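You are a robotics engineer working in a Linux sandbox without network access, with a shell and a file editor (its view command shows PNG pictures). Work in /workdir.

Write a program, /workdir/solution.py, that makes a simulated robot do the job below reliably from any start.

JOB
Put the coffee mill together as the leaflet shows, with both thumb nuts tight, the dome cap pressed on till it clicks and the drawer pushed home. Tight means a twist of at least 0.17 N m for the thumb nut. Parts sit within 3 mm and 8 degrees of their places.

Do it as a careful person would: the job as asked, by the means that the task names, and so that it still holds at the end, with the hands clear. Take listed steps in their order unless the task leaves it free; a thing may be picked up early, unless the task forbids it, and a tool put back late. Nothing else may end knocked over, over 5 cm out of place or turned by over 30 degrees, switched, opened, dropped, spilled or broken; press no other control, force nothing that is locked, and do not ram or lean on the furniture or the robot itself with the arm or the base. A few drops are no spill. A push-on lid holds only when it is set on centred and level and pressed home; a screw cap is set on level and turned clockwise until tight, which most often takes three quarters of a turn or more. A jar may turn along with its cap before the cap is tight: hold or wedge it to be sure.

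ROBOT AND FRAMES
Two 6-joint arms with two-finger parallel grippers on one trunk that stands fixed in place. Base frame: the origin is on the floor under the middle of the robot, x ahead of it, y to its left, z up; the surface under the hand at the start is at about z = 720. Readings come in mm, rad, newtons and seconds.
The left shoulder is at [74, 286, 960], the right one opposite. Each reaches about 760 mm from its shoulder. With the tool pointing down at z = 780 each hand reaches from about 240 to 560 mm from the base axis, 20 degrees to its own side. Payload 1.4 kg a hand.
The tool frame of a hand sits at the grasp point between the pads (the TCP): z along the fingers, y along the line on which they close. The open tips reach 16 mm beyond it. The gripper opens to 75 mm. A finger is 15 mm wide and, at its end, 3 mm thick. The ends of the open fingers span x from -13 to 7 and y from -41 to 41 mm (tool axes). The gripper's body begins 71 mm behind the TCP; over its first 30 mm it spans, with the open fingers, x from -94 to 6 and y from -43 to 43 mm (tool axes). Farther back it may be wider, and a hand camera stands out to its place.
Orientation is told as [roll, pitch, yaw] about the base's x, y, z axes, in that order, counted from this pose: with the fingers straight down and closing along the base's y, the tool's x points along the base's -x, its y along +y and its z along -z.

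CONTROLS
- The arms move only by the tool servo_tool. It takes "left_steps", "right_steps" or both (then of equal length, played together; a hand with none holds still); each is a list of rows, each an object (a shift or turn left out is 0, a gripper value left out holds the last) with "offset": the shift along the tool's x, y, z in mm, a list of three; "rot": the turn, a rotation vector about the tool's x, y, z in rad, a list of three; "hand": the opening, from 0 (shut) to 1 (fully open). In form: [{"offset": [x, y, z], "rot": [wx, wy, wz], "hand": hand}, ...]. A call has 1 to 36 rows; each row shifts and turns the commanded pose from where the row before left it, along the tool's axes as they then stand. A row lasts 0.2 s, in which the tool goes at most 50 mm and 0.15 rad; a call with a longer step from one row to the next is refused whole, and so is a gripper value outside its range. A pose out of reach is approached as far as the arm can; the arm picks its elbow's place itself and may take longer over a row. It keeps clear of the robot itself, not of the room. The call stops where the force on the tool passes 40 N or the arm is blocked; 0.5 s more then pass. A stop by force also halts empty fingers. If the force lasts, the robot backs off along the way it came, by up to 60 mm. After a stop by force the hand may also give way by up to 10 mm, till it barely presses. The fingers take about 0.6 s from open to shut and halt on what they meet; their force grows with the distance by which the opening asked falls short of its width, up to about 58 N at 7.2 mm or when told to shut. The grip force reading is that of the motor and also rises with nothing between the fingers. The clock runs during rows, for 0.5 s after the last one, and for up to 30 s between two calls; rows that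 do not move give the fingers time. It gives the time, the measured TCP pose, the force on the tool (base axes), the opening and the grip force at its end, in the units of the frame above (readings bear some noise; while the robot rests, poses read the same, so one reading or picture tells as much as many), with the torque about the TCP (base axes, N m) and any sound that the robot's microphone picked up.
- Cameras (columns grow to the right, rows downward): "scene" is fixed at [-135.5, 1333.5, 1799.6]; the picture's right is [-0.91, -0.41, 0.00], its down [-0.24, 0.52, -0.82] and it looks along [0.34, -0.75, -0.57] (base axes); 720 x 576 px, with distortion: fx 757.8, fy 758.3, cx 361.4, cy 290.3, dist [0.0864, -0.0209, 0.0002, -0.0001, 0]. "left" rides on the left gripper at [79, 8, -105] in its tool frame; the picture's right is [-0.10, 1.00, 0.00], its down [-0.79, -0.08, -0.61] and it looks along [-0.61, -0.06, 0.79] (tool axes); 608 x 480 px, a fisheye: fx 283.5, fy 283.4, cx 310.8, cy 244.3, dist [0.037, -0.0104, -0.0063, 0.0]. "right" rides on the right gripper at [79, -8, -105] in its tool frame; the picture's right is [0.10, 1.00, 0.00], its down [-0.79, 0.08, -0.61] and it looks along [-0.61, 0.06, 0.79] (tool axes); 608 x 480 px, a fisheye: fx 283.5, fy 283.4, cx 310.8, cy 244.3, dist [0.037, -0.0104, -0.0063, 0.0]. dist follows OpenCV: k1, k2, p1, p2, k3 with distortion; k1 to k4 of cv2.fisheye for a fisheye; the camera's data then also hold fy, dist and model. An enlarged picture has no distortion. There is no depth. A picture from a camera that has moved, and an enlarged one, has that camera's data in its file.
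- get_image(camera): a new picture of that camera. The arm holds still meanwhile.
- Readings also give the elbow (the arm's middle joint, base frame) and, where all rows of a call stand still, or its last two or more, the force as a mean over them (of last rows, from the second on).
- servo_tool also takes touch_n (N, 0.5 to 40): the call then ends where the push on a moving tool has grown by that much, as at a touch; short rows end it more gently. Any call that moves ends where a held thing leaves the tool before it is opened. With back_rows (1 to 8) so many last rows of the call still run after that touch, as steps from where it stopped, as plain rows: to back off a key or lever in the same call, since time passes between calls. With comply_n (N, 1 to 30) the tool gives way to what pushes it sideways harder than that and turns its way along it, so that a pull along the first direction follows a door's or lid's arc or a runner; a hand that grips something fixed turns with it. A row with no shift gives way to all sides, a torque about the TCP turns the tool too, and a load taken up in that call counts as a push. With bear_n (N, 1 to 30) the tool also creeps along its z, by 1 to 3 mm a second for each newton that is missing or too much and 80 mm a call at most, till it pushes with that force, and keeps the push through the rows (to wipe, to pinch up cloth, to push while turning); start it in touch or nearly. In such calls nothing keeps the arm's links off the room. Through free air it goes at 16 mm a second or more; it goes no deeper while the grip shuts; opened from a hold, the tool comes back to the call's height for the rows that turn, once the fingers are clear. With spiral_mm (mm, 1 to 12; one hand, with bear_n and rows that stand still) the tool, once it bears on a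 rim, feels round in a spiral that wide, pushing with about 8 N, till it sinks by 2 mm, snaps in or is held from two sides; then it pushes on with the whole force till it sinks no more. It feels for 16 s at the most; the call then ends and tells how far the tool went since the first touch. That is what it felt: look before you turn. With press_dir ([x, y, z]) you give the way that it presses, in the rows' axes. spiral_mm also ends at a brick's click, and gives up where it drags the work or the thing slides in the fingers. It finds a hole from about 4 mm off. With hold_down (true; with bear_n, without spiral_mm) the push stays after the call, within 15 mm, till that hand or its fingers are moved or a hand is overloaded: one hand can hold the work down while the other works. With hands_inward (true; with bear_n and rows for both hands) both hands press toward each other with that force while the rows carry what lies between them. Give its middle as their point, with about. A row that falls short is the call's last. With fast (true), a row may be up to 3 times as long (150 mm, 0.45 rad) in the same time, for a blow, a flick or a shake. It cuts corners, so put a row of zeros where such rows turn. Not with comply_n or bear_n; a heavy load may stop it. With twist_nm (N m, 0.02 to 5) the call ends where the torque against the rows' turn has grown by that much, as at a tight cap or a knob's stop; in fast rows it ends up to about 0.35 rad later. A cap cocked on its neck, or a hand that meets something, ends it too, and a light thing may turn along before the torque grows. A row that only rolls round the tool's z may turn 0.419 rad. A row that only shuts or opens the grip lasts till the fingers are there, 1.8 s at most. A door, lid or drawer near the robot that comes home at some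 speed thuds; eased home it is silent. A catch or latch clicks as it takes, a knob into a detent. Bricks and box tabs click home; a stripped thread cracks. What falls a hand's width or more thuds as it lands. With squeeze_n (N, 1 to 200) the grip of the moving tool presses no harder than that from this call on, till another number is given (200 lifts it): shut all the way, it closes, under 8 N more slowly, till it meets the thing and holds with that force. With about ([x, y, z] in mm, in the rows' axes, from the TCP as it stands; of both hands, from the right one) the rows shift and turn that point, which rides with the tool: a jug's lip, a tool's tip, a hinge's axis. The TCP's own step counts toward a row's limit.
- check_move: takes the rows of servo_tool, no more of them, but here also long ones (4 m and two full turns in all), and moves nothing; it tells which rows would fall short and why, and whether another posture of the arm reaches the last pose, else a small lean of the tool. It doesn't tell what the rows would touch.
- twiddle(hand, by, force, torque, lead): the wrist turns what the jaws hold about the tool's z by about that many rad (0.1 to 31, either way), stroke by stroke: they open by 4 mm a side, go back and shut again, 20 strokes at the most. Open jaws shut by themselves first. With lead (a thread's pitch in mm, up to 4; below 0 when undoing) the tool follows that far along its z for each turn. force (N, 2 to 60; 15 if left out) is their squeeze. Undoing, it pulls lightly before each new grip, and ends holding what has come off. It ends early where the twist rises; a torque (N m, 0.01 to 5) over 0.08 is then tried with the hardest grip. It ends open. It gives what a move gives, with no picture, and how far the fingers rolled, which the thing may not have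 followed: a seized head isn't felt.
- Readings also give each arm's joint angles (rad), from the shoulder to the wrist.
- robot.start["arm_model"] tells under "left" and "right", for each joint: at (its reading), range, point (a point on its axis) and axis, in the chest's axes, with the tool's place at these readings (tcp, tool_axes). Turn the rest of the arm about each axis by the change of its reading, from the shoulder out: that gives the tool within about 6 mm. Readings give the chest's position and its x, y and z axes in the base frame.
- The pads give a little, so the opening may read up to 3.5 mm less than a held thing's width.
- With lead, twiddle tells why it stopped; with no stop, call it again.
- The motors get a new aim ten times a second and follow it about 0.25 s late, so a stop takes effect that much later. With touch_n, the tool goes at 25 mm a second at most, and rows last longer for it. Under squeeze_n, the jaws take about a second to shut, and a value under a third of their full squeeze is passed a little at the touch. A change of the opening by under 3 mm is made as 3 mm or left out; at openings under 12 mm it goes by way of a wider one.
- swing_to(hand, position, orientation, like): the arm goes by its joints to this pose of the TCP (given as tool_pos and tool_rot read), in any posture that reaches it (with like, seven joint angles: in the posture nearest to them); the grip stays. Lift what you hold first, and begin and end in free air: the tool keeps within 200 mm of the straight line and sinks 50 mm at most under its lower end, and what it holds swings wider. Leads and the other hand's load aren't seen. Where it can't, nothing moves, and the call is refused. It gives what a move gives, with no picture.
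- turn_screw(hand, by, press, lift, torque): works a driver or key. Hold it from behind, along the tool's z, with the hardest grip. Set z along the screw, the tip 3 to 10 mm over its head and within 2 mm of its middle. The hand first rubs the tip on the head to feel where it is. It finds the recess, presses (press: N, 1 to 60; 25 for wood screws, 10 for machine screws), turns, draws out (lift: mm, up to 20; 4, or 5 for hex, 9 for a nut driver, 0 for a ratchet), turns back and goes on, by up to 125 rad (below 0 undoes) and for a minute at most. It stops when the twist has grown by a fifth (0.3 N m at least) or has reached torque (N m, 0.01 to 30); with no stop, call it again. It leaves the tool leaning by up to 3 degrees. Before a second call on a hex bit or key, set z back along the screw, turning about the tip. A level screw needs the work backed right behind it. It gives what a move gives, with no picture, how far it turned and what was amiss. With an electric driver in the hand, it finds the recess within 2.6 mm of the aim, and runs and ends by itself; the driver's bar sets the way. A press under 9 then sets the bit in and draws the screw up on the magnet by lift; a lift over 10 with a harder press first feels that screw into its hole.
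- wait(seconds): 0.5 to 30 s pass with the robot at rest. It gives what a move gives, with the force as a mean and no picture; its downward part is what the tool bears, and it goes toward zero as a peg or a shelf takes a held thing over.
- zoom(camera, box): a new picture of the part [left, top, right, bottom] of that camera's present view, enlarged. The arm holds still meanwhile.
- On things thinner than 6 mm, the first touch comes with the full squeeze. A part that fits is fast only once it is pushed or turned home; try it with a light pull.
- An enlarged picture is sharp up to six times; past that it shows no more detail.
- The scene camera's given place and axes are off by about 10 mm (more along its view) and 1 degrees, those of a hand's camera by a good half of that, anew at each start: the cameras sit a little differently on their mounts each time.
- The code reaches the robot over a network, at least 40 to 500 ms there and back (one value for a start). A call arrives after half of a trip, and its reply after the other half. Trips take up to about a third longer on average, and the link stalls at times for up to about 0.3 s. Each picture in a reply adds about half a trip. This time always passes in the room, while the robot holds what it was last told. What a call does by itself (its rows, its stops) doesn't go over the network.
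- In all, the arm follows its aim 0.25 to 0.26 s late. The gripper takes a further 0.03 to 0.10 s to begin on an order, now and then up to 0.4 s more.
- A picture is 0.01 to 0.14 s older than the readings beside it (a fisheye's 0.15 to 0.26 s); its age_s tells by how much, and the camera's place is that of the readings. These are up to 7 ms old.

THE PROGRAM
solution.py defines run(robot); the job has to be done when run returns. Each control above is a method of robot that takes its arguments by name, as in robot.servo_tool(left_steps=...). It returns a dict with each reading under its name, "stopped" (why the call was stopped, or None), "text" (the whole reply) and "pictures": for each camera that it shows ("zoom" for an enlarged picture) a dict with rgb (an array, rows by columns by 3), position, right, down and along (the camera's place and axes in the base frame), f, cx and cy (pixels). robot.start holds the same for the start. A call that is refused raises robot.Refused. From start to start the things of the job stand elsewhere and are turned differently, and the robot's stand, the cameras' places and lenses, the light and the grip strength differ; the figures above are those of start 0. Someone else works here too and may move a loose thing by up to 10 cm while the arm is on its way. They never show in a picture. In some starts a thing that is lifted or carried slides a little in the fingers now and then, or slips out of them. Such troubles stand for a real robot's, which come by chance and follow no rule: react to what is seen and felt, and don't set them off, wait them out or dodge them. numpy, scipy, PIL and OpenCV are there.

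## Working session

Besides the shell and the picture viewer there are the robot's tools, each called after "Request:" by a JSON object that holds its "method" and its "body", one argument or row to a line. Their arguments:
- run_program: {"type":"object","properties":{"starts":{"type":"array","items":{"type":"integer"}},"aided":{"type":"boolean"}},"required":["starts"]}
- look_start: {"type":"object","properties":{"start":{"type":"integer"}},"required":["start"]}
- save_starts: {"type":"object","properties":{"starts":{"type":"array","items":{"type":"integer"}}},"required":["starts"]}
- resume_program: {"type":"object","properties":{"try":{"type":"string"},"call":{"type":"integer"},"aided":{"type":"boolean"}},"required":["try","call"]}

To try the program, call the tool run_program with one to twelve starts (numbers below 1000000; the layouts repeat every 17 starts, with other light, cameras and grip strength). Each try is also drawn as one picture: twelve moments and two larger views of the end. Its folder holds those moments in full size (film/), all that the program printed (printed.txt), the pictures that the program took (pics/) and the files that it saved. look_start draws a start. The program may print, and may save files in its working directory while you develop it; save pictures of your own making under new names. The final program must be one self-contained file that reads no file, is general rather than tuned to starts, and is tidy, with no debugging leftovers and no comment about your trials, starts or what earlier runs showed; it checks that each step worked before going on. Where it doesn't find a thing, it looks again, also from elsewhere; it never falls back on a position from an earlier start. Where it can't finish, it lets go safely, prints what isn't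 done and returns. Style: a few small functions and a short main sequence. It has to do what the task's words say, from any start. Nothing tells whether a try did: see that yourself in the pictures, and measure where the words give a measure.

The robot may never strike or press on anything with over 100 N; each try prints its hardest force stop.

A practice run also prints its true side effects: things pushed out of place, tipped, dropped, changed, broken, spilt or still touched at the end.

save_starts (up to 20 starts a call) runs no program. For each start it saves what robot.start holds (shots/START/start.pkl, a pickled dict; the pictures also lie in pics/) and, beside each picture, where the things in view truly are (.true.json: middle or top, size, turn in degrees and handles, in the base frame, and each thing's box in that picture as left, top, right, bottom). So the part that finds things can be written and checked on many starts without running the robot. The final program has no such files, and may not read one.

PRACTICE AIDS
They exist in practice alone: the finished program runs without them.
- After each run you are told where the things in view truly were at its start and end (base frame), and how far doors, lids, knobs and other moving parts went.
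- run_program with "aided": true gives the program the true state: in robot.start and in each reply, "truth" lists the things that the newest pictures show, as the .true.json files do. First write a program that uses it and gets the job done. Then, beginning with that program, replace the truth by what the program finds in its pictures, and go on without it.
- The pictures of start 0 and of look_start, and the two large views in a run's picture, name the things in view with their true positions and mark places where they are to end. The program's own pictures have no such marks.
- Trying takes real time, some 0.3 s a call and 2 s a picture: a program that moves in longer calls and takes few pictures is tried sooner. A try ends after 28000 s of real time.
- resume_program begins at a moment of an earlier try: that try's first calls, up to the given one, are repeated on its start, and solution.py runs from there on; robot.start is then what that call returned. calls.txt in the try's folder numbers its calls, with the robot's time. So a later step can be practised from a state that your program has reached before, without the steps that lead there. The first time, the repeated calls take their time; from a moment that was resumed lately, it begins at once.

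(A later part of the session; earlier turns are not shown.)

```bash
cd /workdir; cat src/b_shapes.py src/c_vision.py src/e_plan.py
```

```text
# ---------------------------------------------------------------- shapes
# A solid is a stack of rings of points, as an array (ring, point, xyz).

def lathe(profile, at=np.eye(4), sides=32, lobes=0, depth=0.):
    a = circle(sides)
    k = (1 + depth * np.cos(lobes * a)) * (1 + (np.pi / sides) ** 2 / 2)
    return apply(at, np.array([np.c_[r * k * np.cos(a), r * k * np.sin(a), np.full(sides, z)] for r, z in profile]))


def frame(profile, at=(0, 0, 0)):
    return np.array([[(x, y, z), (-x, y, z), (-x, -y, z), (x, -y, z)] for x, y, z in profile], float) + at


def box(x0, x1, y0, y1, z0, z1):
    x, y = (x1 - x0) / 2, (y1 - y0) / 2
    return frame([(0, 0, z0), (x, y, z0), (x, y, z1), (0, 0, z1)], (x0 + x, y0 + y, 0))


def rod(r, z0, z1, at):
    return lathe([(0, z0), (r, z0), (r, z1), (0, z1)], pose(at), 20)


def tube(inner, outer, z0, z1):
    return lathe([(inner, z0), (outer, z0), (outer, z1), (inner, z1), (inner, z0)])


def surface(solids, step):
    """Points all over the solids, about step apart."""
    points = []
    for g in solids:
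        h = np.roll(g, -1, 1)
        for a, b, c, d in np.stack([g[:-1], h[:-1], g[1:], h[1:]], 2).reshape(-1, 4, 3):
            s = np.linspace(0, 1, 2 + int(max(length(b - a), length(d - c)) / step))[:, None]
            t = np.linspace(0, 1, 2 + int(max(length(c - a), length(d - b)) / step))[:, None, None]
            points.append(((1 - t) * (a + s * (b - a)) + t * (c + s * (d - c))).reshape(-1, 3))
    points = np.concatenate(points)
    return points[np.unique(np.round(points / step * 1.3), axis=0, return_index=True)[1]]


class Shape:
    """Triangles that hide things, and points along the edges that may show in a picture."""

    def __init__(self, solids, step, least=25):
        self.solids, self.least = solids, least
        triangles, edges = [], []
        for g in solids:
            h = np.roll(g, -1, 1)
            n = unit(np.cross(h[1:] - g[:-1], g[1:] - h[:-1]))
            triangles += [np.stack([g[:-1], h[:-1], h[1:]], 2), np.stack([g[:-1], h[1:], g[1:]], 2)]
            edges += [np.stack([g[1:-1], h[1:-1], n[:-1], n[1:]], 2), np.stack([g[:-1], g[1:], n, np.roll(n, 1, 1)], 2)]
            if np.allclose(g[0], g[-1]):
                edges.append(np.stack([g[0], h[0], n[-1], n[0]], 1))
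        self.triangles = np.concatenate([t.reshape(-1, 3, 3) for t in triangles])
        edges = np.concatenate([e.reshape(-1, 4, 3) for e in edges])
        span = edges[:, 1] - edges[:, 0]
        bent = (length(span) > 1e-6) & ((edges[:, 2] * edges[:, 3]).sum(1) < .9999)
        counts = np.maximum(1, np.round(length(span) / step)).astype(int) * bent
        i = np.repeat(np.arange(len(edges)), counts)
        along = (np.arange(len(i)) - (np.cumsum(counts) - counts)[i] + .5) / counts[i]
        self.points = edges[i, 0] + along[:, None] * span[i]
        self.tangents, self.normals = unit(span[i]), edges[i, 2:]
        self.weights = np.minimum(1, length(span[i]) / counts[i] / step)
        self.sharp = (self.normals[:, 0] * self.normals[:, 1]).sum(1) < .8

    def hides(self, T, eye, P):
        corners = apply(T, self.triangles) - eye
        corners = corners[np.linalg.det(corners) < -1e-3]
        if not len(corners) or not len(P):
            return np.zeros(len(P), bool)
        mix = inv(corners).transpose(2, 0, 1).reshape(-1, 3).astype(np.float32) @ (P - eye).T.astype(np.float32)
        mix = mix.reshape(3, len(corners), -1)
        return ((mix.min(0) > 0) & (mix.sum(0) > 1 + .6 / length(P - eye))).any(0)


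TABLE, BOARD = -85.3, -73.3
BOARD_EDGES = (-145, 75, -355, 355)
STUDS = np.array([[54.15, -54.15, 0.], [-54.15, 54.15, 0.]])
FRONT = spin(Y, -np.pi / 2)
CASE = [frame([(0, 0, -17.6), (67.5, 67.5, -17.6), (67.5, 67.5, 0), (23.1, 23.1, 0), (23.1, 23.1, -17.4), (0, 0, -17.4)]),
        box(-67.25, 67.25, -67.25, 67.25, BOARD, -66.6), box(-52.3, 52.7, -54.3, 54.3, -66.6, -17.6),
        apply(pose([-52.4, 0, -45.15]) @ FRONT, frame([(21.47, 43.8, 0), (21.45, 43.78, 0), (21.45, 43.78, -.3)])),
        box(-67.8, -67.5, -21.1, 21.1, -15, -2.9), lathe([(3, -17.4), (3, .8), (1.5, 2.3), (0, 2.3)], sides=16),
        *[lathe([(2.85, 0), (2.85, 16.2), (1.85, 17.2), (0, 17.2)], pose(stud), 16) for stud in STUDS]]
BENCH = Shape(CASE + [box(*BOARD_EDGES, TABLE, BOARD)], 4, least=150)


def fingers(gap):
    sections = [(-69, -98, 8, 4.8, 28.5), (-62.6, -77, 8, 4.8, 27.4), (-12.3, -29, 6.7, .6, 7.6),
                (15.2, -5.4, 6.5, 0, 2.8), (16, -4.4, 5.7, .7, .8)]
    g = np.array([[(x1, y1, z), (x0, y1, z), (x0, y0, z), (x1, y0, z)] for z, x0, x1, y0, y1 in sections]) + gap / 2 * Y
    g = np.r_[g[:1] * 0 + g[0].mean(0), g, g[-1:] * 0 + g[-1].mean(0)]
    return [g, (g * [1, -1, 1])[:, ::-1]]


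PALM = [box(-98, 8, -45, 45, -100, -69), rod(32, -200, -100, (-43.5, 0, 0))]


# ---------------------------------------------------------------- fitting shapes to pictures

FAINT = .065


class View:
    """A picture and the place of the camera that took it."""

    def __init__(self, picture, place):
        self.rgb, self.place, self.cache = picture['rgb'], place, {}
        self.focus, self.centre = picture['f'], np.array([picture['cx'], picture['cy']])
        self.fisheye = picture['dist'] if picture.get('model') == 'fisheye' else None
        self.size = np.array(self.rgb.shape[1::-1])
        log = np.log(self.rgb.astype(np.float32) + 60)
        self.tones = cv2.GaussianBlur(2 * log - log.mean(2, keepdims=True), (0, 0), .9)

    def moved(self, T):
        view = copy.copy(self)
        view.place = T @ self.place
        return view

    def project(self, P):
        c = (P - self.place[:3, 3]) @ self.place[:3, :3]
        if self.fisheye is None:
            return c[..., :2] / np.maximum(c[..., 2:], 1e-3) * self.focus + self.centre
        a = np.arctan2(length(c[..., :2]), c[..., 2])[..., None]
        a = a * np.polyval([*self.fisheye[::-1], 1], np.minimum(a, 1.4) ** 2)
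        return unit(c[..., :2]) * a * self.focus + self.centre

    def holds(self, u, border=3):
        return ((u > border) & (u < self.size - border)).all(-1)

    def contour(self, shape, T, others=()):
        """The shape's edge points that show: their indices, places, pixels and normals in the picture."""
        eye = self.place[:3, 3]
        front = ((apply(inv(T), eye) - shape.points)[:, None] * shape.normals).sum(2) > 0
        i = np.flatnonzero((front[:, 0] != front[:, 1]) | (shape.sharp & front[:, 0]))
        i = i[self.holds(self.project(apply(T, shape.points[i])))]
        for other, place in [*others, (shape, T)]:
            i = i[~other.hides(place, eye, apply(T, shape.points[i]))]
        P = apply(T, shape.points[i])
        u = self.project(P)
        return i, P, u, unit(self.project(P + .1 * shape.tangents[i] @ T[:3, :3].T) - u)[:, ::-1] * [1, -1]

    def flow(self, P, centre):
        """How the pixels of P move with each shift, and with each turn about centre."""
        moves = [.01 * d + 0 * P for d in np.eye(3)] + [1e-4 * np.cross(d, P - centre) for d in np.eye(3)]
        return (self.project(P + np.array(moves)) - self.project(P)) / np.repeat([.01, 1e-4], 3)[:, None, None]

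    def edges_across(self, u, normals, reach):
        """Offsets and strengths of the picture's edges along the normals at u."""
        step = max(1, reach / 12)
        offsets = np.arange(-14, 15) * step
        line = u[:, None] + offsets[:, None] * normals[:, None]
        tones = 0
        for side in (-2, 0, 2):
            q = (line + side * step * normals[:, None, ::-1] * [1, -1]).astype(np.float32)
            tones = tones + cv2.remap(self.tones, q, None, cv2.INTER_LINEAR, borderMode=cv2.BORDER_REPLICATE) / 3
        slope = length(tones[:, 2:] - tones[:, :-2])
        a, b, c = slope[:, :-2], slope[:, 1:-1], slope[:, 2:]
        peak = np.clip(.5 * (a - c) / np.minimum(a - 2 * b + c, -1e-6), -.5, .5)
        return offsets[2:-2] + step * peak, b * ((b > a) & (b >= c))

    def edge_maps(self, cell):
        """For eight directions, how near each cell of the picture is to an edge of that direction."""
        if not self.cache:
            gx, gy = (cv2.Sobel(self.tones, cv2.CV_32F, k, 1 - k) / 4 for k in (1, 0))
            xx, xy, yy = (gx * gx).sum(2), (gx * gy).sum(2), (gy * gy).sum(2)
            power = xx + yy + 1e-9
            self.cache[0] = [(np.maximum(0, (np.cos(a) * (xx - yy) + 2 * np.sin(a) * xy) / power) ** 3
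                              * power / (power + (1.5 * FAINT) ** 2)).astype(np.float32) for a in circle(8)]
        if cell not in self.cache:
            maps = np.array([cv2.GaussianBlur(cv2.dilate(m, np.ones((cell + 1, cell + 1)))[::cell, ::cell], (0, 0), .8)
                             for m in self.cache[0]])
            maps -= .6 * maps.mean(0)
            maps[:, [0, -1]] = maps[:, :, [0, -1]] = .05
            self.cache[cell] = maps
        return self.cache[cell]


def nearest_edge(offsets, strengths, expected, width):
    merit = strengths ** 3 / (strengths ** 3 + FAINT ** 3) * (1 + .3 * np.log1p(strengths / FAINT))
    merit = merit / (1 + ((offsets - expected[:, None]) / width) ** 2) ** 2
    best = np.arange(len(merit)), merit.argmax(1)
    return offsets[best], merit[best]


def refine(sights, T, sigma, prior=None, reaches=(12, 6, 4)):
    """Pulls T onto the edges in sights, a list of (view, shape, others). Gives T and the share of edges met."""
    prior, stiffness, score = T if prior is None else prior, np.diag(1 / np.square(sigma)), 0
    for reach in reaches:
        rows = []
        for view, shape, others in sights:
            i, P, u, normals = view.contour(shape, T, others)
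            if len(i) >= 5:
                rows.append(((view.flow(P, T[:3, 3]) * normals).sum(2).T, shape.weights[i],
                             *view.edges_across(u, normals, reach)))
        if not rows:
            return T, 0
        J, weights, offsets, strengths = map(np.concatenate, zip(*rows))
        d = np.zeros(6)
        for width in reach * np.array([.8, .6, .45, .35, .25]):
            y, w = nearest_edge(offsets, strengths, J @ d, width)
            w = w * weights / width ** 2
            d = np.linalg.solve(J.T * w @ J + stiffness, J.T * w @ y - stiffness @ diff(T, prior))
        T = nudge(T, d)
        met = nearest_edge(offsets, np.minimum(strengths, 2 * FAINT), J @ d, 2.5)[1] / 1.18
        score = met @ weights / max(weights.sum(), shape.least)
    return T, score


def search(view, shape, guesses, sigma, others, keep, count):
    """The most promising poses round the guesses, each with the guess it came from."""
    outlines = []
    for T in guesses:
        i, P, u, normals = view.contour(shape, T, others)
        if len(i) >= 10:
            total = np.cumsum(shape.weights[i])
            k = np.searchsorted(total, np.linspace(0, total[-1], 122)[1:-1])
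            flow = view.flow(P[k], T[:3, 3]) * np.array(sigma)[:, None, None]
            direction = np.round(np.arctan2(normals[k, 1], normals[k, 0]) / np.pi * 8).astype(int) % 8
            outlines.append((T, u[k], flow.astype(np.float32), direction))
    if not outlines:
        return []
    spread = np.median(length(outlines[0][2]), axis=1) + 1e-6
    first = int(np.clip(2 ** np.round(np.log2(spread.max() / 5)), 2, 16))
    seeds, width, count = [(k, np.zeros(6)) for k in range(len(outlines))], 1, max(300, count // len(outlines))
    for cell in (first, max(2, first // 2), max(2, first // 4)):
        maps, found = view.edge_maps(cell), []
        for k, seed in seeds:
            _, u, flow, direction = outlines[k]
            z = np.r_[[seed], seed + width * RNG.standard_normal((count, 6))].astype(np.float32)
            q = np.clip(((u + np.tensordot(z, flow, 1)) / cell + .5).astype(int), 0, np.array(maps.shape[:0:-1]) - 1)
            merit = maps[direction, q[..., 1], q[..., 0]].mean(1) - .002 * (z * z).sum(1)
            found += [(merit[j], k, z[j]) for j in np.argsort(-merit)[:40]]
        seeds = []
        for _, k, z in sorted(found, key=lambda entry: -entry[0]):
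            if len(seeds) < 16 and all(k != k1 or length(np.tensordot(z - z1, outlines[k][2], 1)).mean() > 1.5 * cell
                                       for k1, z1 in seeds):
                seeds.append((k, z))
        width, count = np.minimum(.6, .8 * cell / spread), 250
    return [(nudge(outlines[k][0], z * sigma), outlines[k][0]) for k, z in seeds[:keep]]


def fit(view, shape, guesses, sigma, others=(), keep=4, count=4000):
    """The pose within about sigma of one of the guesses that matches the view best, and its score."""
    results = [refine([(view, shape, others)], T, sigma, guess)
               for T, guess in search(view, shape, guesses, sigma, others, keep, count)]
    return max(results, key=lambda result: result[1], default=(guesses[0], 0))


# ---------------------------------------------------------------- planning

CELL, CORNER, CELLS = 2., np.array([-640., -760.]), (500, 760)
MARGINS, CROWDING = (1.5, 4, 8, 14), np.array([np.inf, 2, 1, .4])
SLACK, LOOSE = 12, 6
FINGER_POINTS = surface(fingers(0), 6)
FINGER_POINTS = np.r_[FINGER_POINTS[FINGER_POINTS[:, 2] > -24], surface(fingers(0), 12)]
PALM_POINTS = surface([box(-101, 11, -48, 48, -100, -67), rod(36, -190, -100, (-43.5, 0, 0))], 16)
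CAMERA_POINTS = surface([box(-14, 14, -14, 14, -27, 2)], 14)
CASE_POINTS = surface(CASE, 1.5)


def hand_points(gap, camera=None):
    """Points on the hand and its camera, in the tool frame, each with the height it has to keep clear."""
    points = np.r_[FINGER_POINTS + np.outer(np.where(FINGER_POINTS[:, 1] < 0, -gap / 2, gap / 2), Y), PALM_POINTS]
    if camera is not None:
        housing = apply(camera, CAMERA_POINTS)
        points = np.r_[points, housing, np.linspace(housing.mean(0), [0, 0, -140], 10)]
    return points, .6 + .06 * np.maximum(0, length(points - 16 * Z) - gap / 2 - 15)


def cells(P):
    return tuple(np.moveaxis(np.clip(((P[..., :2] - CORNER) / CELL + .5).astype(int), 0, np.array(CELLS) - 1), -1, 0))


def disc(radius):
    k = np.arange(-int(radius + .5), int(radius + .5) + 1)
    return (np.hypot(k[:, None], k) <= radius + .3).astype(np.uint8)


def cell_places():
    return np.moveaxis(np.indices(CELLS), 0, -1) * CELL + CORNER


def ground(P):
    """The height of the bare bench under P."""
    x0, x1, y0, y1 = BOARD_EDGES
    return np.where((P[..., 0] >= x0) & (P[..., 0] <= x1) & (P[..., 1] >= y0) & (P[..., 1] <= y1), BOARD, TABLE)


class Terrain:
    """The height of everything on the bench, widened by each of the margins."""

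    def __init__(self, heights, points):
        self.heights = heights.astype(np.float32)
        np.maximum.at(self.heights, cells(points), points[:, 2])
        self.widened = np.stack([cv2.dilate(self.heights, disc(m / CELL)) for m in MARGINS], -1)

    def crowding(self, T, points, clear):
        """A cost for each pose by how near the points come to anything: infinite where they hit."""
        costs = [np.zeros(0)]
        for some in np.array_split(T, 1 + len(T) // 500):
            P = apply(some, points)
            near = (self.widened[cells(P)] > (P[..., 2] - clear)[..., None]).any(1)
            costs.append(np.where(near, CROWDING, 0).sum(1))
        return np.concatenate(costs)


def strain(arm, T):
    """A cost for each tool pose by how far it leans and how near the joints are to their limits."""
    room, tilt = arm.room(T), np.pi - lean(T)
    cost = 12 * (np.maximum(0, .4 - room) ** 2).sum(-1) + 3 * np.maximum(0, tilt - .35) ** 2
    return np.where((room.min(-1) > 0) & (tilt < 1.25), cost, np.inf)


def effort(arm, terrain, T, gaps, start):
    """The cost of having the hand at each of the poses T, opened by gaps, when it comes from start."""
    cost, gaps = strain(arm, T) + strain(arm, start), np.broadcast_to(gaps, T.shape[:-2])
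    for gap in np.unique(gaps):
        i = np.isfinite(cost) & (gaps == gap)
        cost[i] += terrain.crowding(T[i], *hand_points(gap, arm.camera()))
    return cost


def route(arm, terrain, T, gap, load):
    """A free way to T in three legs of tool poses: up, across and down. The load is points that ride with the tool."""
    points, clear = hand_points(gap, arm.camera())
    points, clear = np.r_[points, load], np.r_[clear, np.zeros(len(load))]
    start, ways = arm.pose(), []
    for height in range(-60, 221, 20):
        stops = arm.joints(np.array([start, *(drawn_in(arm, lifted(E, max(0, height - E[2, 3]))) for E in (start, T)), T]))
        legs = [arm.forward(np.linspace(a, b, 2 + int(np.abs(b - a) @ [40, 40, 28, 16, 16, 12]))[1:])
                for a, b in zip(stops, stops[1:])]
        cost = np.minimum(terrain.crowding(legs[1], points, clear + 20), 30).sum() + .01 * height
        ways.append((cost, legs))
        if cost < 2.5:
            break
    return min(ways, key=lambda entry: entry[0])[1]


def drawn_in(arm, T):
    """T, moved toward the shoulder as far as it takes to reach it."""
    options = pose(np.outer(np.arange(0, 200, 8), unit((arm.errors[6:9] - T[:3, 3]) * [1, 1, 0]))) @ T
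    return options[np.argmax(arm.reaches(options))]


def paced(way, start):
    """Thins a dense way out to rows that speed up and slow down gently."""
    way = np.r_[[start], way]
    steps = np.array([diff(B, A) for A, B in zip(way, way[1:])])
    total = np.r_[0, np.cumsum(np.maximum(length(steps[:, :3]) / 44, length(steps[:, 3:]) / .135) + 1e-6)]
    count = int(total[-1]) + 4
    speeds = np.minimum(1, np.minimum(np.arange(1, count + 1), np.arange(count, 0, -1)) / 3)
    marks = np.interp(np.cumsum(speeds) / speeds.sum() * total[-1], total, np.arange(len(way)))
    return [nudge(way[k], steps[k] * (mark - k)) for mark, k in zip(marks, np.minimum(marks.astype(int), len(steps) - 1))]
```

```bash
cd /workdir; cat src/f_parts.py src/g_work.py src/i_hand.py
```

```text
# ---------------------------------------------------------------- the parts

def pad_spots(tilt, height):
    """Places on the pads for the middle of a band of that height: by how low the fingertips come, or fixed."""
    tip = np.interp(tilt, [-.5, 0, .5, .85], [-5, .5, 3.5, 6.5])
    drop = max((6.5 - tip) * np.sin(tilt), (-5.4 - tip) * np.sin(tilt))
    up = np.array([-np.sin(tilt), 0, -np.cos(tilt)])
    return [[tip, 0, 16] + (height / 2 - drop - level) * up for level in (-6, -2, 1.5, 3.5)] + [(-1, 0, 12), (-3, 0, 8)]


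def hold(centre, height, width, headings=circle(24), flaw=0., floor=-99):
    """Grasps (tool poses in the part's frame) on an upright band of a part, with their widths and flaws.

    The fingertips stay above floor.
    """
    tilts = np.radians(np.arange(-144, 145, 6))
    spots = np.array([pad_spots(tilt, height) for tilt in tilts])
    G = (tool(centre, np.reshape(headings, (-1, 1, 1)), tilts[:, None]) @ pose(-spots)).reshape(-1, 4, 4)
    x, _, z = np.moveaxis(apply(inv(G), centre + np.outer(np.linspace(-.5, .5, 7) * height, Z)), -1, 0)
    inside = np.minimum.reduce([6.5 - x, 16 - z, .76 * (x + 5.4) + .65 * (15.2 - z)])
    cover = np.clip(inside / 3 + .2, 0, 1).mean(1)
    good = (cover > .3) & (apply(G, np.array([[6.5, 0, 15.6], [-5.4, 0, 15.6]]))[..., 2].min(1) > floor)
    return G[good], np.full(good.sum(), width), flaw + 5 * (1 - cover[good])


class Part:
    """A loose part. Its pose is kept in the frame of its carrier: a hand, the mill or (None) the bench.

    holds: the ways to take it; seat: its pose in the mill, which it also fits after each of so many turns;
    rolls: the turns about its x axis in which it may lie; halts: heights over the seat at which it is
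    lined up; fall: how far it may drop into the seat; twist: how far it is turned to and fro to find the way in.
    """
    entry = 0

    def __init__(self, name, solids, holds, seat, turns, rolls, halts, weight=.4, fall=0, twist=0.):
        self.name, self.turns, self.halts, self.weight, self.fall, self.twist = name, turns, halts, weight, fall, twist
        self.points = surface(solids, 1.5)
        self.middle = (self.points.min(0) + self.points.max(0)) / 2
        self.radius = length(self.points - self.middle).max()
        self.shape = Shape(solids, np.clip(self.radius / 25, 1, 3))
        self.grasps, self.widths, self.flaws = map(np.concatenate, zip(*holds))
        self.seats, self.rests = seat @ spin(Z, circle(turns)), spin(X, np.radians(rolls))
        self.seat, self.local, self.carrier, self.width = seat, None, None, 0

    @property
    def pose(self):
        return self.local if self.carrier is None else self.carrier.pose() @ self.local

    @pose.setter
    def pose(self, T):
        self.local = T if self.carrier is None else inv(self.carrier.pose()) @ T

    def hand_to(self, carrier):
        T, self.carrier = self.pose, carrier
        self.pose = T

    def centre(self):
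        return apply(self.pose, self.middle)

    def like(self, T, model):
        """Among the poses that look the same as T, the one nearest to the model."""
        angle = heading(inv(model) @ T)
        step = 2 * np.pi / self.turns
        return T @ spin(Z, -angle if self.turns >= 24 else -step * np.round(angle / step))

    def shut_out(self, place):
        """An infinite cost for the grasps whose open hand cannot come straight down over the part at that place."""
        R = pose(R=place[:3, :3])
        alone, cost = Terrain(np.full(CELLS, -1e3), apply(R, self.points)), np.full(len(self.grasps), np.inf)
        for width in np.unique(self.widths):
            i = np.flatnonzero((self.widths == width) & (lean(R @ self.grasps) > 1.7))
            cost[i[np.isfinite(alone.crowding(R @ self.grasps[i], hand_points(width + SLACK)[0], 0))]] = 0
        return cost

    def way_in(self, seats):
        """The part's poses at the start and at the end of its way into the seats."""
        return lifted(seats, self.halts[0]), lifted(seats, self.fall + self.entry / 2)

    def goal(self, shop, height):
        """The pose that the part should have at that height over its seat."""
        return shop.mill.pose() @ lifted(self.seat, height)

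    def miss(self, shop):
        """The shift and turn from the seat to where the part is, in the axes of the case."""
        to_case = inv(shop.mill.pose())
        goal = to_case @ self.goal(shop, 0)
        return diff(self.like(to_case @ self.pose, goal), goal)

    def is_in(self, shop):
        miss = self.miss(shop)
        return length(miss[:2]) < 4.5 and -4 < miss[2] < self.entry + 3 and length(miss[3:]) < .13

    def put_in(self, shop, arm):
        lower_in(shop, arm)

    def finish(self, shop):
        pass


class Drawer(Part):
    def way_in(self, seats):
        return pose([-116, 0, 30]) @ seats, pose([-74, 0, 0]) @ seats

    def is_in(self, shop):
        miss = self.miss(shop)
        return -80 < miss[0] < 5 and abs(miss[1]) < 8 and abs(miss[2]) < 9 and length(miss[3:]) < .2

    def put_in(self, shop, arm):
        slide_in(shop, arm)

    def finish(self, shop):
        push_home(shop, self)


class Hopper(Part):
    def goal(self, shop, height):
        return shop.mill.pose() @ pose(shop.spindle_offset() * (height > 40)) @ lifted(self.seat, height)


class Nut(Part):
    entry = 7.5

    def finish(self, shop):
        tighten(shop, self)


class OnSpindle(Part):
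    def goal(self, shop, height):
        return shop.mill.pose() @ pose(shop.spindle_offset()) @ lifted(self.seat, height)


class Crank(OnSpindle):
    def goal(self, shop, height):
        spindle = shop.part('spindle')
        return super().goal(shop, height) @ spin(Z, heading(spindle.like(spindle.local, np.eye(4))))


class Cap(OnSpindle):
    entry = 4

    def put_in(self, shop, arm):
        lower_in(shop, arm)
        press_on(shop, arm)


def make_parts():
    """The parts in the order of the leaflet."""
    drawer = [frame([(0, 0, .4), (46.1, 42.2, .4), (46.1, 42.2, 37.2), (42.5, 38.6, 37.2), (42.5, 38.6, 4.3), (0, 0, 4.3)], (46.1, 0, 0)),
              box(-7, 0, -48, 48, 0, 43.4),
              lathe([(3.9, 0), (3.9, 7), (8.8, 9), (8.8, 16.3), (7.2, 19.3), (0, 19.3)], pose([-7, 0, 23.8]) @ FRONT, 20)]
    burr = [frame([(11, 11, 0), (22, 22, 0), (22, 22, 17.6), (21.9, 21.9, 17.6), (11, 11, 17.6)]),
            lathe([(21.5, 17.6), (21.1, 17.6), (21.1, 28.1), (16.5, 28.1), (16.5, 17.6)])]
    spindle = [lathe([(0, 0), (14.6, 0), (14.6, 6.8), (6.8, 24.1), (4.9, 24.1), (4.9, 62.1), (0, 62.1)]),
               box(-3.3, 3.3, -3.3, 3.3, 62.1, 81.8), lathe([(2.9, 81.8), (2.9, 87.5), (2.4, 89), (1.5, 90), (0, 90)], sides=20)]
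    hopper = [box(-65, 65, -65, 65, 0, 2.25), box(-6.4, 6.4, -36, 36, 34, 38.4), tube(6.2, 10.8, 34, 52.5),
              lathe([(27, 2.25), (31, 11), (36.8, 22.7), (40.1, 39.7), (36.4, 39.7), (33.8, 22.7), (25, 2.25)]),
              *[lathe([(4.1, 2.3), (4, 2.3), (4, 0)], pose(s), 20) for s in STUDS]]
    nut = [lathe([(3.05, 0), (7, 0), (7, 4), (12.2, 4), (12.35, 5.5), (12.35, 12.5), (12.2, 14), (3.05, 14), (3.05, 0)])]
    collar = [lathe([(5, 0), (16, 0), (16, 9), (5, 9), (5, 0)], sides=48, lobes=12, depth=.05)]
    crank = [frame([(4, 4, 0), (8.9, 8.9, 0), (8.9, 8.9, 10.8), (4, 4, 10.8), (4, 4, 0)]), box(8.9, 80, -5.7, 5.7, 0, 4),
             lathe([(5.2, 4), (5.8, 11), (9.6, 15), (12, 18.4), (11.7, 26.7), (9.6, 29.5), (5.4, 31.5), (0, 31.8)], pose(73 * X), 20)]
    cap = [lathe([(3, 8), (3, 0), (8, 0), (8, 11), (6.7, 13.5), (5, 15.8), (0, 16.5)])]
    two, four = circle(2), circle(4)
    return [
        Drawer('drawer', drawer, [*(hold((22, y, 29), 14, 3.6, two) for y in (-40.4, 40.4)), hold((-3.5, 0, 37), 12, 7, two + np.pi / 2)],
               pose([-52.4, 0, -66.8]), 1, [0, 90, -90, 180], [30], weight=1),
        Part('bush', [tube(3.6, 8, 0, 10)], [hold((0, 0, 5), 10, 16)], pose(-17.4 * Z), 24, [0, 90], [24], weight=0, fall=7),
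        Part('burr', burr, [hold((0, 0, 23), 10, 42, floor=19), hold((0, 0, 12), 11, 44, four, 1)],
             pose(-17.4 * Z), 4, [0, 90, 180], [24], weight=2, fall=2, twist=.03),
        Part('spindle', spindle, [hold((0, 0, 48), 16, 9.8), hold((0, 0, 72), 16, 7, four, .5)], pose(-7.4 * Z), 4, [0, 98], [23], weight=.8),
        Hopper('hopper', hopper, [hold((0, 0, 46), 13, 22, floor=40)], pose(1.2 * Z), 2, [0], [90, 54, 22], weight=3.5, twist=.015),
        *[Nut('nut', nut, [hold((0, 0, 9), 10, 25)], pose(stud + 4 * Z), 24, [0, 90, 180], [18]) for stud in STUDS],
        OnSpindle('collar', collar, [hold((0, 0, 4.5), 9, 33)], pose(55 * Z), 12, [0, 90], [34]),
        Crank('crank', crank, [hold((0, 0, 6), 10, 18, two), hold((0, 0, 8), 6, 18, two + np.pi / 2, 1, floor=4.5), hold((73, 0, 22), 9, 24, flaw=4)],
              pose(64 * Z) @ spin(Z, -np.pi / 2), 1, [0, 90, -90], [25], weight=.7, twist=.12),
        Cap('cap', cap, [hold((0, 0, 6.5), 9, 16)], pose(75 * Z), 24, [0, 90, 180], [14], weight=0)]


# ---------------------------------------------------------------- the bench and what is on it

SEEN = .6
NEAR, ABOUT = np.array([2, 2, 2, .03, .03, .04]), np.array([5, 5, 4, .08, .08, .1])


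class Mill:
    """The case, which carries the parts that are in place."""

    def __init__(self):
        self.place, self.shape = np.eye(4), Shape(CASE, 50)

    def pose(self):
        return self.place


class Workshop:
    """The two arms and what is known of the bench."""

    def __init__(self, robot):
        self.arms = [Arm(robot, 'right'), Arm(robot, 'left')]
        self.parts, self.mill = make_parts(), Mill()
        self.heights = ground(cell_places())

    def part(self, name):
        return next(p for p in self.parts if p.name == name)

    def held(self, arm):
        return next((p for p in self.parts if p.carrier is arm), None)

    def known(self, without=None):
        return [p for p in self.parts if p.local is not None and p is not without]

    def spindle_offset(self):
        """How far the tip of the spindle leans off the middle of the case."""
        return apply(self.part('spindle').local, 88 * Z) * [1, 1, 0]

    def terrain(self, without=None):
        things = [apply(p.pose, p.points) for p in self.known(without) if p.carrier not in self.arms]
        x = cell_places()[..., 0]
        heights = np.select([x < self.arms[0].errors[6] + 105, x > 140], [95, 190], self.heights)
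        return Terrain(heights, np.concatenate([apply(self.mill.pose(), CASE_POINTS), *things]))

    def covers(self, arm, without=None):
        """The things that may hide others."""
        return [arm.body(), (self.mill.shape, self.mill.pose()), *((p.shape, p.pose) for p in self.known(without))]

    def travel(self, arm, T, gap=None):
        """Moves the hand to T, over whatever is in the way, once the other hand is parked."""
        for other in self.arms:
            if other is not arm:
                self.park(other)
        self.steer(arm, T, gap)

    def park(self, arm):
        T = tool(arm.errors[6:9] + [250, 150 * arm.sign, 50], .5 * arm.sign, .3)
        if length(diff(T, arm.pose())[:3]) > 30:
            self.steer(arm, T, None)

    def steer(self, arm, T, gap):
        part = self.held(arm)
        load = np.zeros((0, 3)) if part is None else apply(part.local, part.points[::1 + len(part.points) // 300])
        up, across, down = route(arm, self.terrain(), T, max(arm.gap(), gap or 0), load)
        arm.settle(up[-1], 6)
        if arm.lost:
            arm.resync()
        arm.bias = np.zeros(6)
        if arm.play(paced(across, arm.aimed()) + paced(down, across[-1]) * (len(down) > 1), gap):
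            raise Trouble('the hand was stopped on its way')

    def see_mill(self, arm):
        """Looks where the case stands now."""
        mounted = [p for p in self.parts if p.carrier is self.mill]
        shape = Shape(CASE + [apply(p.local, g) for p in mounted for g in p.shape.solids], 3, least=100)
        others = [arm.body(), *((p.shape, p.pose) for p in self.known() if p not in mounted)]
        view = arm.look()
        T, score = fit(view, shape, [self.mill.pose()], (5, 5, 2, .01, .01, .04), others, 3)
        note(view, shape, T, others, 'mill', score, np.eye(4))  # DEV
        if score < .5:
            self.mill.lost = True
            raise Trouble('the case is not where it was')
        self.mill.place = T

    def see(self, arm, part, sigmas=(NEAR, ABOUT), view=None):
        """Looks closely at the part and corrects its pose. Gives whether it was there."""
        view = view or arm.look(part.centre(), part.radius + 15)
        for sigma in sigmas:
            T, score = fit(view, part.shape, [part.pose], sigma, self.covers(arm, part))
            note(view, part.shape, T, self.covers(arm, part), part.name, score, part.pose, self)  # DEV
            if score > SEEN:
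                part.pose = part.like(T, part.pose)
                return True
        return False

    def see_held(self, arm):
        """Looks how the part lies in the hand, and how the spindle under it stands."""
        part, spindle = self.held(arm), self.part('spindle')
        view = arm.look(part.centre(), part.radius + 22)
        if arm.gap() < part.width - 4 - part.width / 10 or not self.see(arm, part, view=view):
            raise Trouble(f'the {part.name} has slipped')
        if isinstance(part, OnSpindle) and length(part.miss(self)[:3]) < 60:
            guesses = spindle.pose @ spin(Z, np.arange(-2, 4) * np.pi / 12)
            T, score = fit(view, spindle.shape, guesses, (.3, .3, .6, .012, .012, .1), self.covers(arm, spindle))
            note(view, spindle.shape, T, self.covers(arm, spindle), 'spindle', score, spindle.pose, self)  # DEV
            if score > SEEN:
                spindle.pose = T


# ---------------------------------------------------------------- choosing grasps and places

Plan = namedtuple('Plan', 'cost arm grasp seat place')
NO_PLAN = Plan(np.inf, None, None, None, None)
LANE = (-205, -60, 58)


def cheapest(plans):
    return min(plans, key=lambda plan: plan.cost, default=NO_PLAN)


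def in_lane(shop, P):
    """Which points lie where the drawer has to pass."""
    x, y, _ = np.moveaxis(apply(inv(shop.mill.pose()), P), -1, 0)
    return (x > LANE[0]) & (x < LANE[1]) & (np.abs(y) < LANE[2])


def grounded(part, T):
    """T, raised or lowered until the part touches the bare bench."""
    P = apply(T, part.points)
    return lifted(T, (ground(P) - P[:, 2]).max())


def free_spots(shop, terrain, part, count):
    """Level, bare spots with room round them, spread over the part of the bench that the hands reach."""
    places = cell_places()
    bare = (terrain.heights < ground(places) + 1) & ~in_lane(shop, np.dstack([places, terrain.heights]))
    level = cv2.morphologyEx(ground(places), cv2.MORPH_GRADIENT, disc(1)) == 0
    room, flat = (cv2.distanceTransform(m.astype(np.uint8), cv2.DIST_L2, 3) * CELL for m in (bare, level))
    reach = np.min([np.abs(length(places - arm.errors[6:8]) - 400) for arm in shop.arms], 0)
    merit = np.minimum(room - part.radius, 60) - .2 * reach - .3 * np.maximum(0, np.abs(places[..., 1]) - 250)
    merit[(room < part.radius + 10) | (flat < part.radius + 5)] = -np.inf
    spots = []
    while len(spots) < count and np.isfinite(merit.max()):
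        spots.append(places[np.unravel_index(merit.argmax(), CELLS)])
        merit[length(places - spots[-1]) < 90] = -np.inf
    return spots


class Planner:
    """Finds the easiest way to get a part into the mill, directly or by way of a place on the bench."""

    def __init__(self, shop, part):
        self.shop, self.part, self.terrain = shop, part, shop.terrain(part)
        self.seating = {arm: self.seating_costs(arm) for arm in shop.arms}

    def seating_costs(self, arm):
        """For each grasp and each seat, the cost of putting the part in."""
        part = self.part
        costs = np.full((len(part.grasps), part.turns), np.inf)
        i = np.flatnonzero(np.isfinite(part.shut_out(np.eye(4))))
        starts, ends = (self.shop.mill.pose() @ places @ part.grasps[i, None] for places in part.way_in(part.seats))
        costs[i] = effort(arm, self.terrain, ends, part.widths[i, None] + LOOSE, starts)
        steepness = unit(apply(part.grasps, arm.camera()[:3, 3]) - part.grasps[:, :3, 3])[:, 2]
        costs += 25 * np.maximum(0, steepness - .8)[:, None]
        return costs + isinstance(part, Drawer) * 4 * (np.pi - lean(part.grasps[:, None])) ** 2

    def picking_costs(self, arm, place, costs):
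        """The costs of the grasps, with that of picking the part up from the place added."""
        i = np.flatnonzero(np.isfinite(costs))
        T, costs = place @ self.part.grasps[i], costs + self.part.flaws
        costs[i] += effort(arm, self.terrain, T, self.part.widths[i] + SLACK, lifted(T, 25))
        return costs

    def direct(self, place):
        plans, shut_out = [], self.part.shut_out(place)
        for arm, seating in self.seating.items():
            costs = self.picking_costs(arm, place, seating.min(1) + shut_out)
            k = costs.argmin()
            plans.append(Plan(costs[k], arm, k, self.part.seats[seating[k].argmin()], None))
        return cheapest(plans)

    def placing(self, arm, place, grasps, widths, costs):
        """The best of the grasps for setting the part down at the place, where it may sway the last bit by itself."""
        sways = np.array([0, -.15, .15, -.3, .3])
        T = (place @ grasps)[:, None] @ spin(Y, sways)
        total = costs[:, None] + 25 * sways ** 2 + effort(arm, self.terrain, T, widths[:, None] + LOOSE, lifted(T, 25))
        k, j = np.unravel_index(total.argmin(), total.shape)
        return Plan(total[k, j], arm, k, None, grounded(self.part, T[k, j] @ inv(grasps[k])))

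    def places(self, rests):
        return [grounded(self.part, pose([*spot, 0]) @ spin(Z, yaw + RNG.uniform(0, .5)) @ rest @ pose(-self.part.middle))
                for spot in free_spots(self.shop, self.terrain, self.part, 6) for rest in rests for yaw in circle(10)]

    def detour(self):
        """A place on the bench from which the part is easier to get in, and the grasp that takes it there."""
        part, plans = self.part, []
        upside_down = lean(part.pose) > 2.1
        places, shut_out = self.places(part.rests[1:2] if upside_down else part.rests[:1]), part.shut_out(part.pose)
        later = [lean(place) * 10 if upside_down else self.direct(place).cost for place in places]
        for arm in self.shop.arms:
            costs = self.picking_costs(arm, part.pose, shut_out)
            costs += np.where(lean(places[0] @ part.grasps) > 1.85, 0, np.inf)
            i = np.argsort(costs)[:min(150, np.isfinite(costs).sum())]
            for place, cost in zip(places, later):
                if len(i) and cost < cheapest(plans).cost:
                    plan = self.placing(arm, place, part.grasps[i], part.widths[i], costs[i] + cost)
                    plans.append(plan._replace(grasp=i[plan.grasp]))
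        return cheapest(plans)

    def best(self):
        direct = self.direct(self.part.pose)
        return direct if direct.cost < 10 else cheapest([direct, self.detour()])


# ---------------------------------------------------------------- picking up and setting down

def pick(shop, part, plan):
    """Takes the part, steering the open hand by what its camera sees."""
    arm, grasp, width = plan.arm, part.grasps[plan.grasp], part.widths[plan.grasp]
    planned = part.pose
    shop.travel(arm, lifted(planned @ grasp, 32), width + SLACK + 4)
    if not shop.see(arm, part, [ABOUT]) or length(diff(part.pose, planned)[:3]) > 14:
        raise Moved(part)
    arm.settle(lifted(part.pose @ grasp, 20), 2, height=6)
    for _ in range(3):
        arm.settle(part.pose @ grasp, 1.2)
        if not shop.see(arm, part):
            raise Moved(part)
        log('   off', diff(arm.pose(), part.pose @ grasp) * DEG)  # DEV
        if length(diff(arm.pose(), part.pose @ grasp)[:3]) < 2.2:
            break
    part.hand_to(arm)
    part.width = width
    arm.grip(0, FIRM)
    log('   gap', arm.gap())  # DEV
    arm.force = part.weight * Z
    above = lifted(arm.pose(), 30)
    arm.go(above, step=5)
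    arm.settle(above, 6)
    shop.see_held(arm)


def release(shop, arm, rise=28):
    """Lets the held part go where it is and rises clear of it."""
    part = shop.held(arm)
    arm.relax()
    part.hand_to(None)
    arm.grip(part.width + LOOSE)
    arm.settle(lifted(arm.pose(), rise), 5)
    return part


def set_down(shop, arm, place):
    part = shop.held(arm)
    shop.travel(arm, lifted(place @ inv(part.local), 22))
    shop.see_held(arm)
    T = place @ inv(part.local)
    arm.go(lifted(T, -4), step=4)
    arm.force = -Z
    arm.go(arm.pose())
    release(shop, arm)
    part.pose = grounded(part, upright_or_resting(part, part.pose))
    if not shop.see(arm, part):
        raise Moved(part)


def upright_or_resting(part, T):
    """The pose into which the part sways when it is let go at T."""
    ups = part.rests[:, 2, :3] if part.turns == 1 else (part.rests[:, None] @ spin(Z, circle(part.turns)))[..., 2, :3].reshape(-1, 3)
    up = T[:3, :3] @ ups[(ups @ T[2, :3]).argmax()]
    centre = apply(T, part.middle)
    return pose(centre, turn(np.cross(up, Z))) @ pose(-centre) @ T
```

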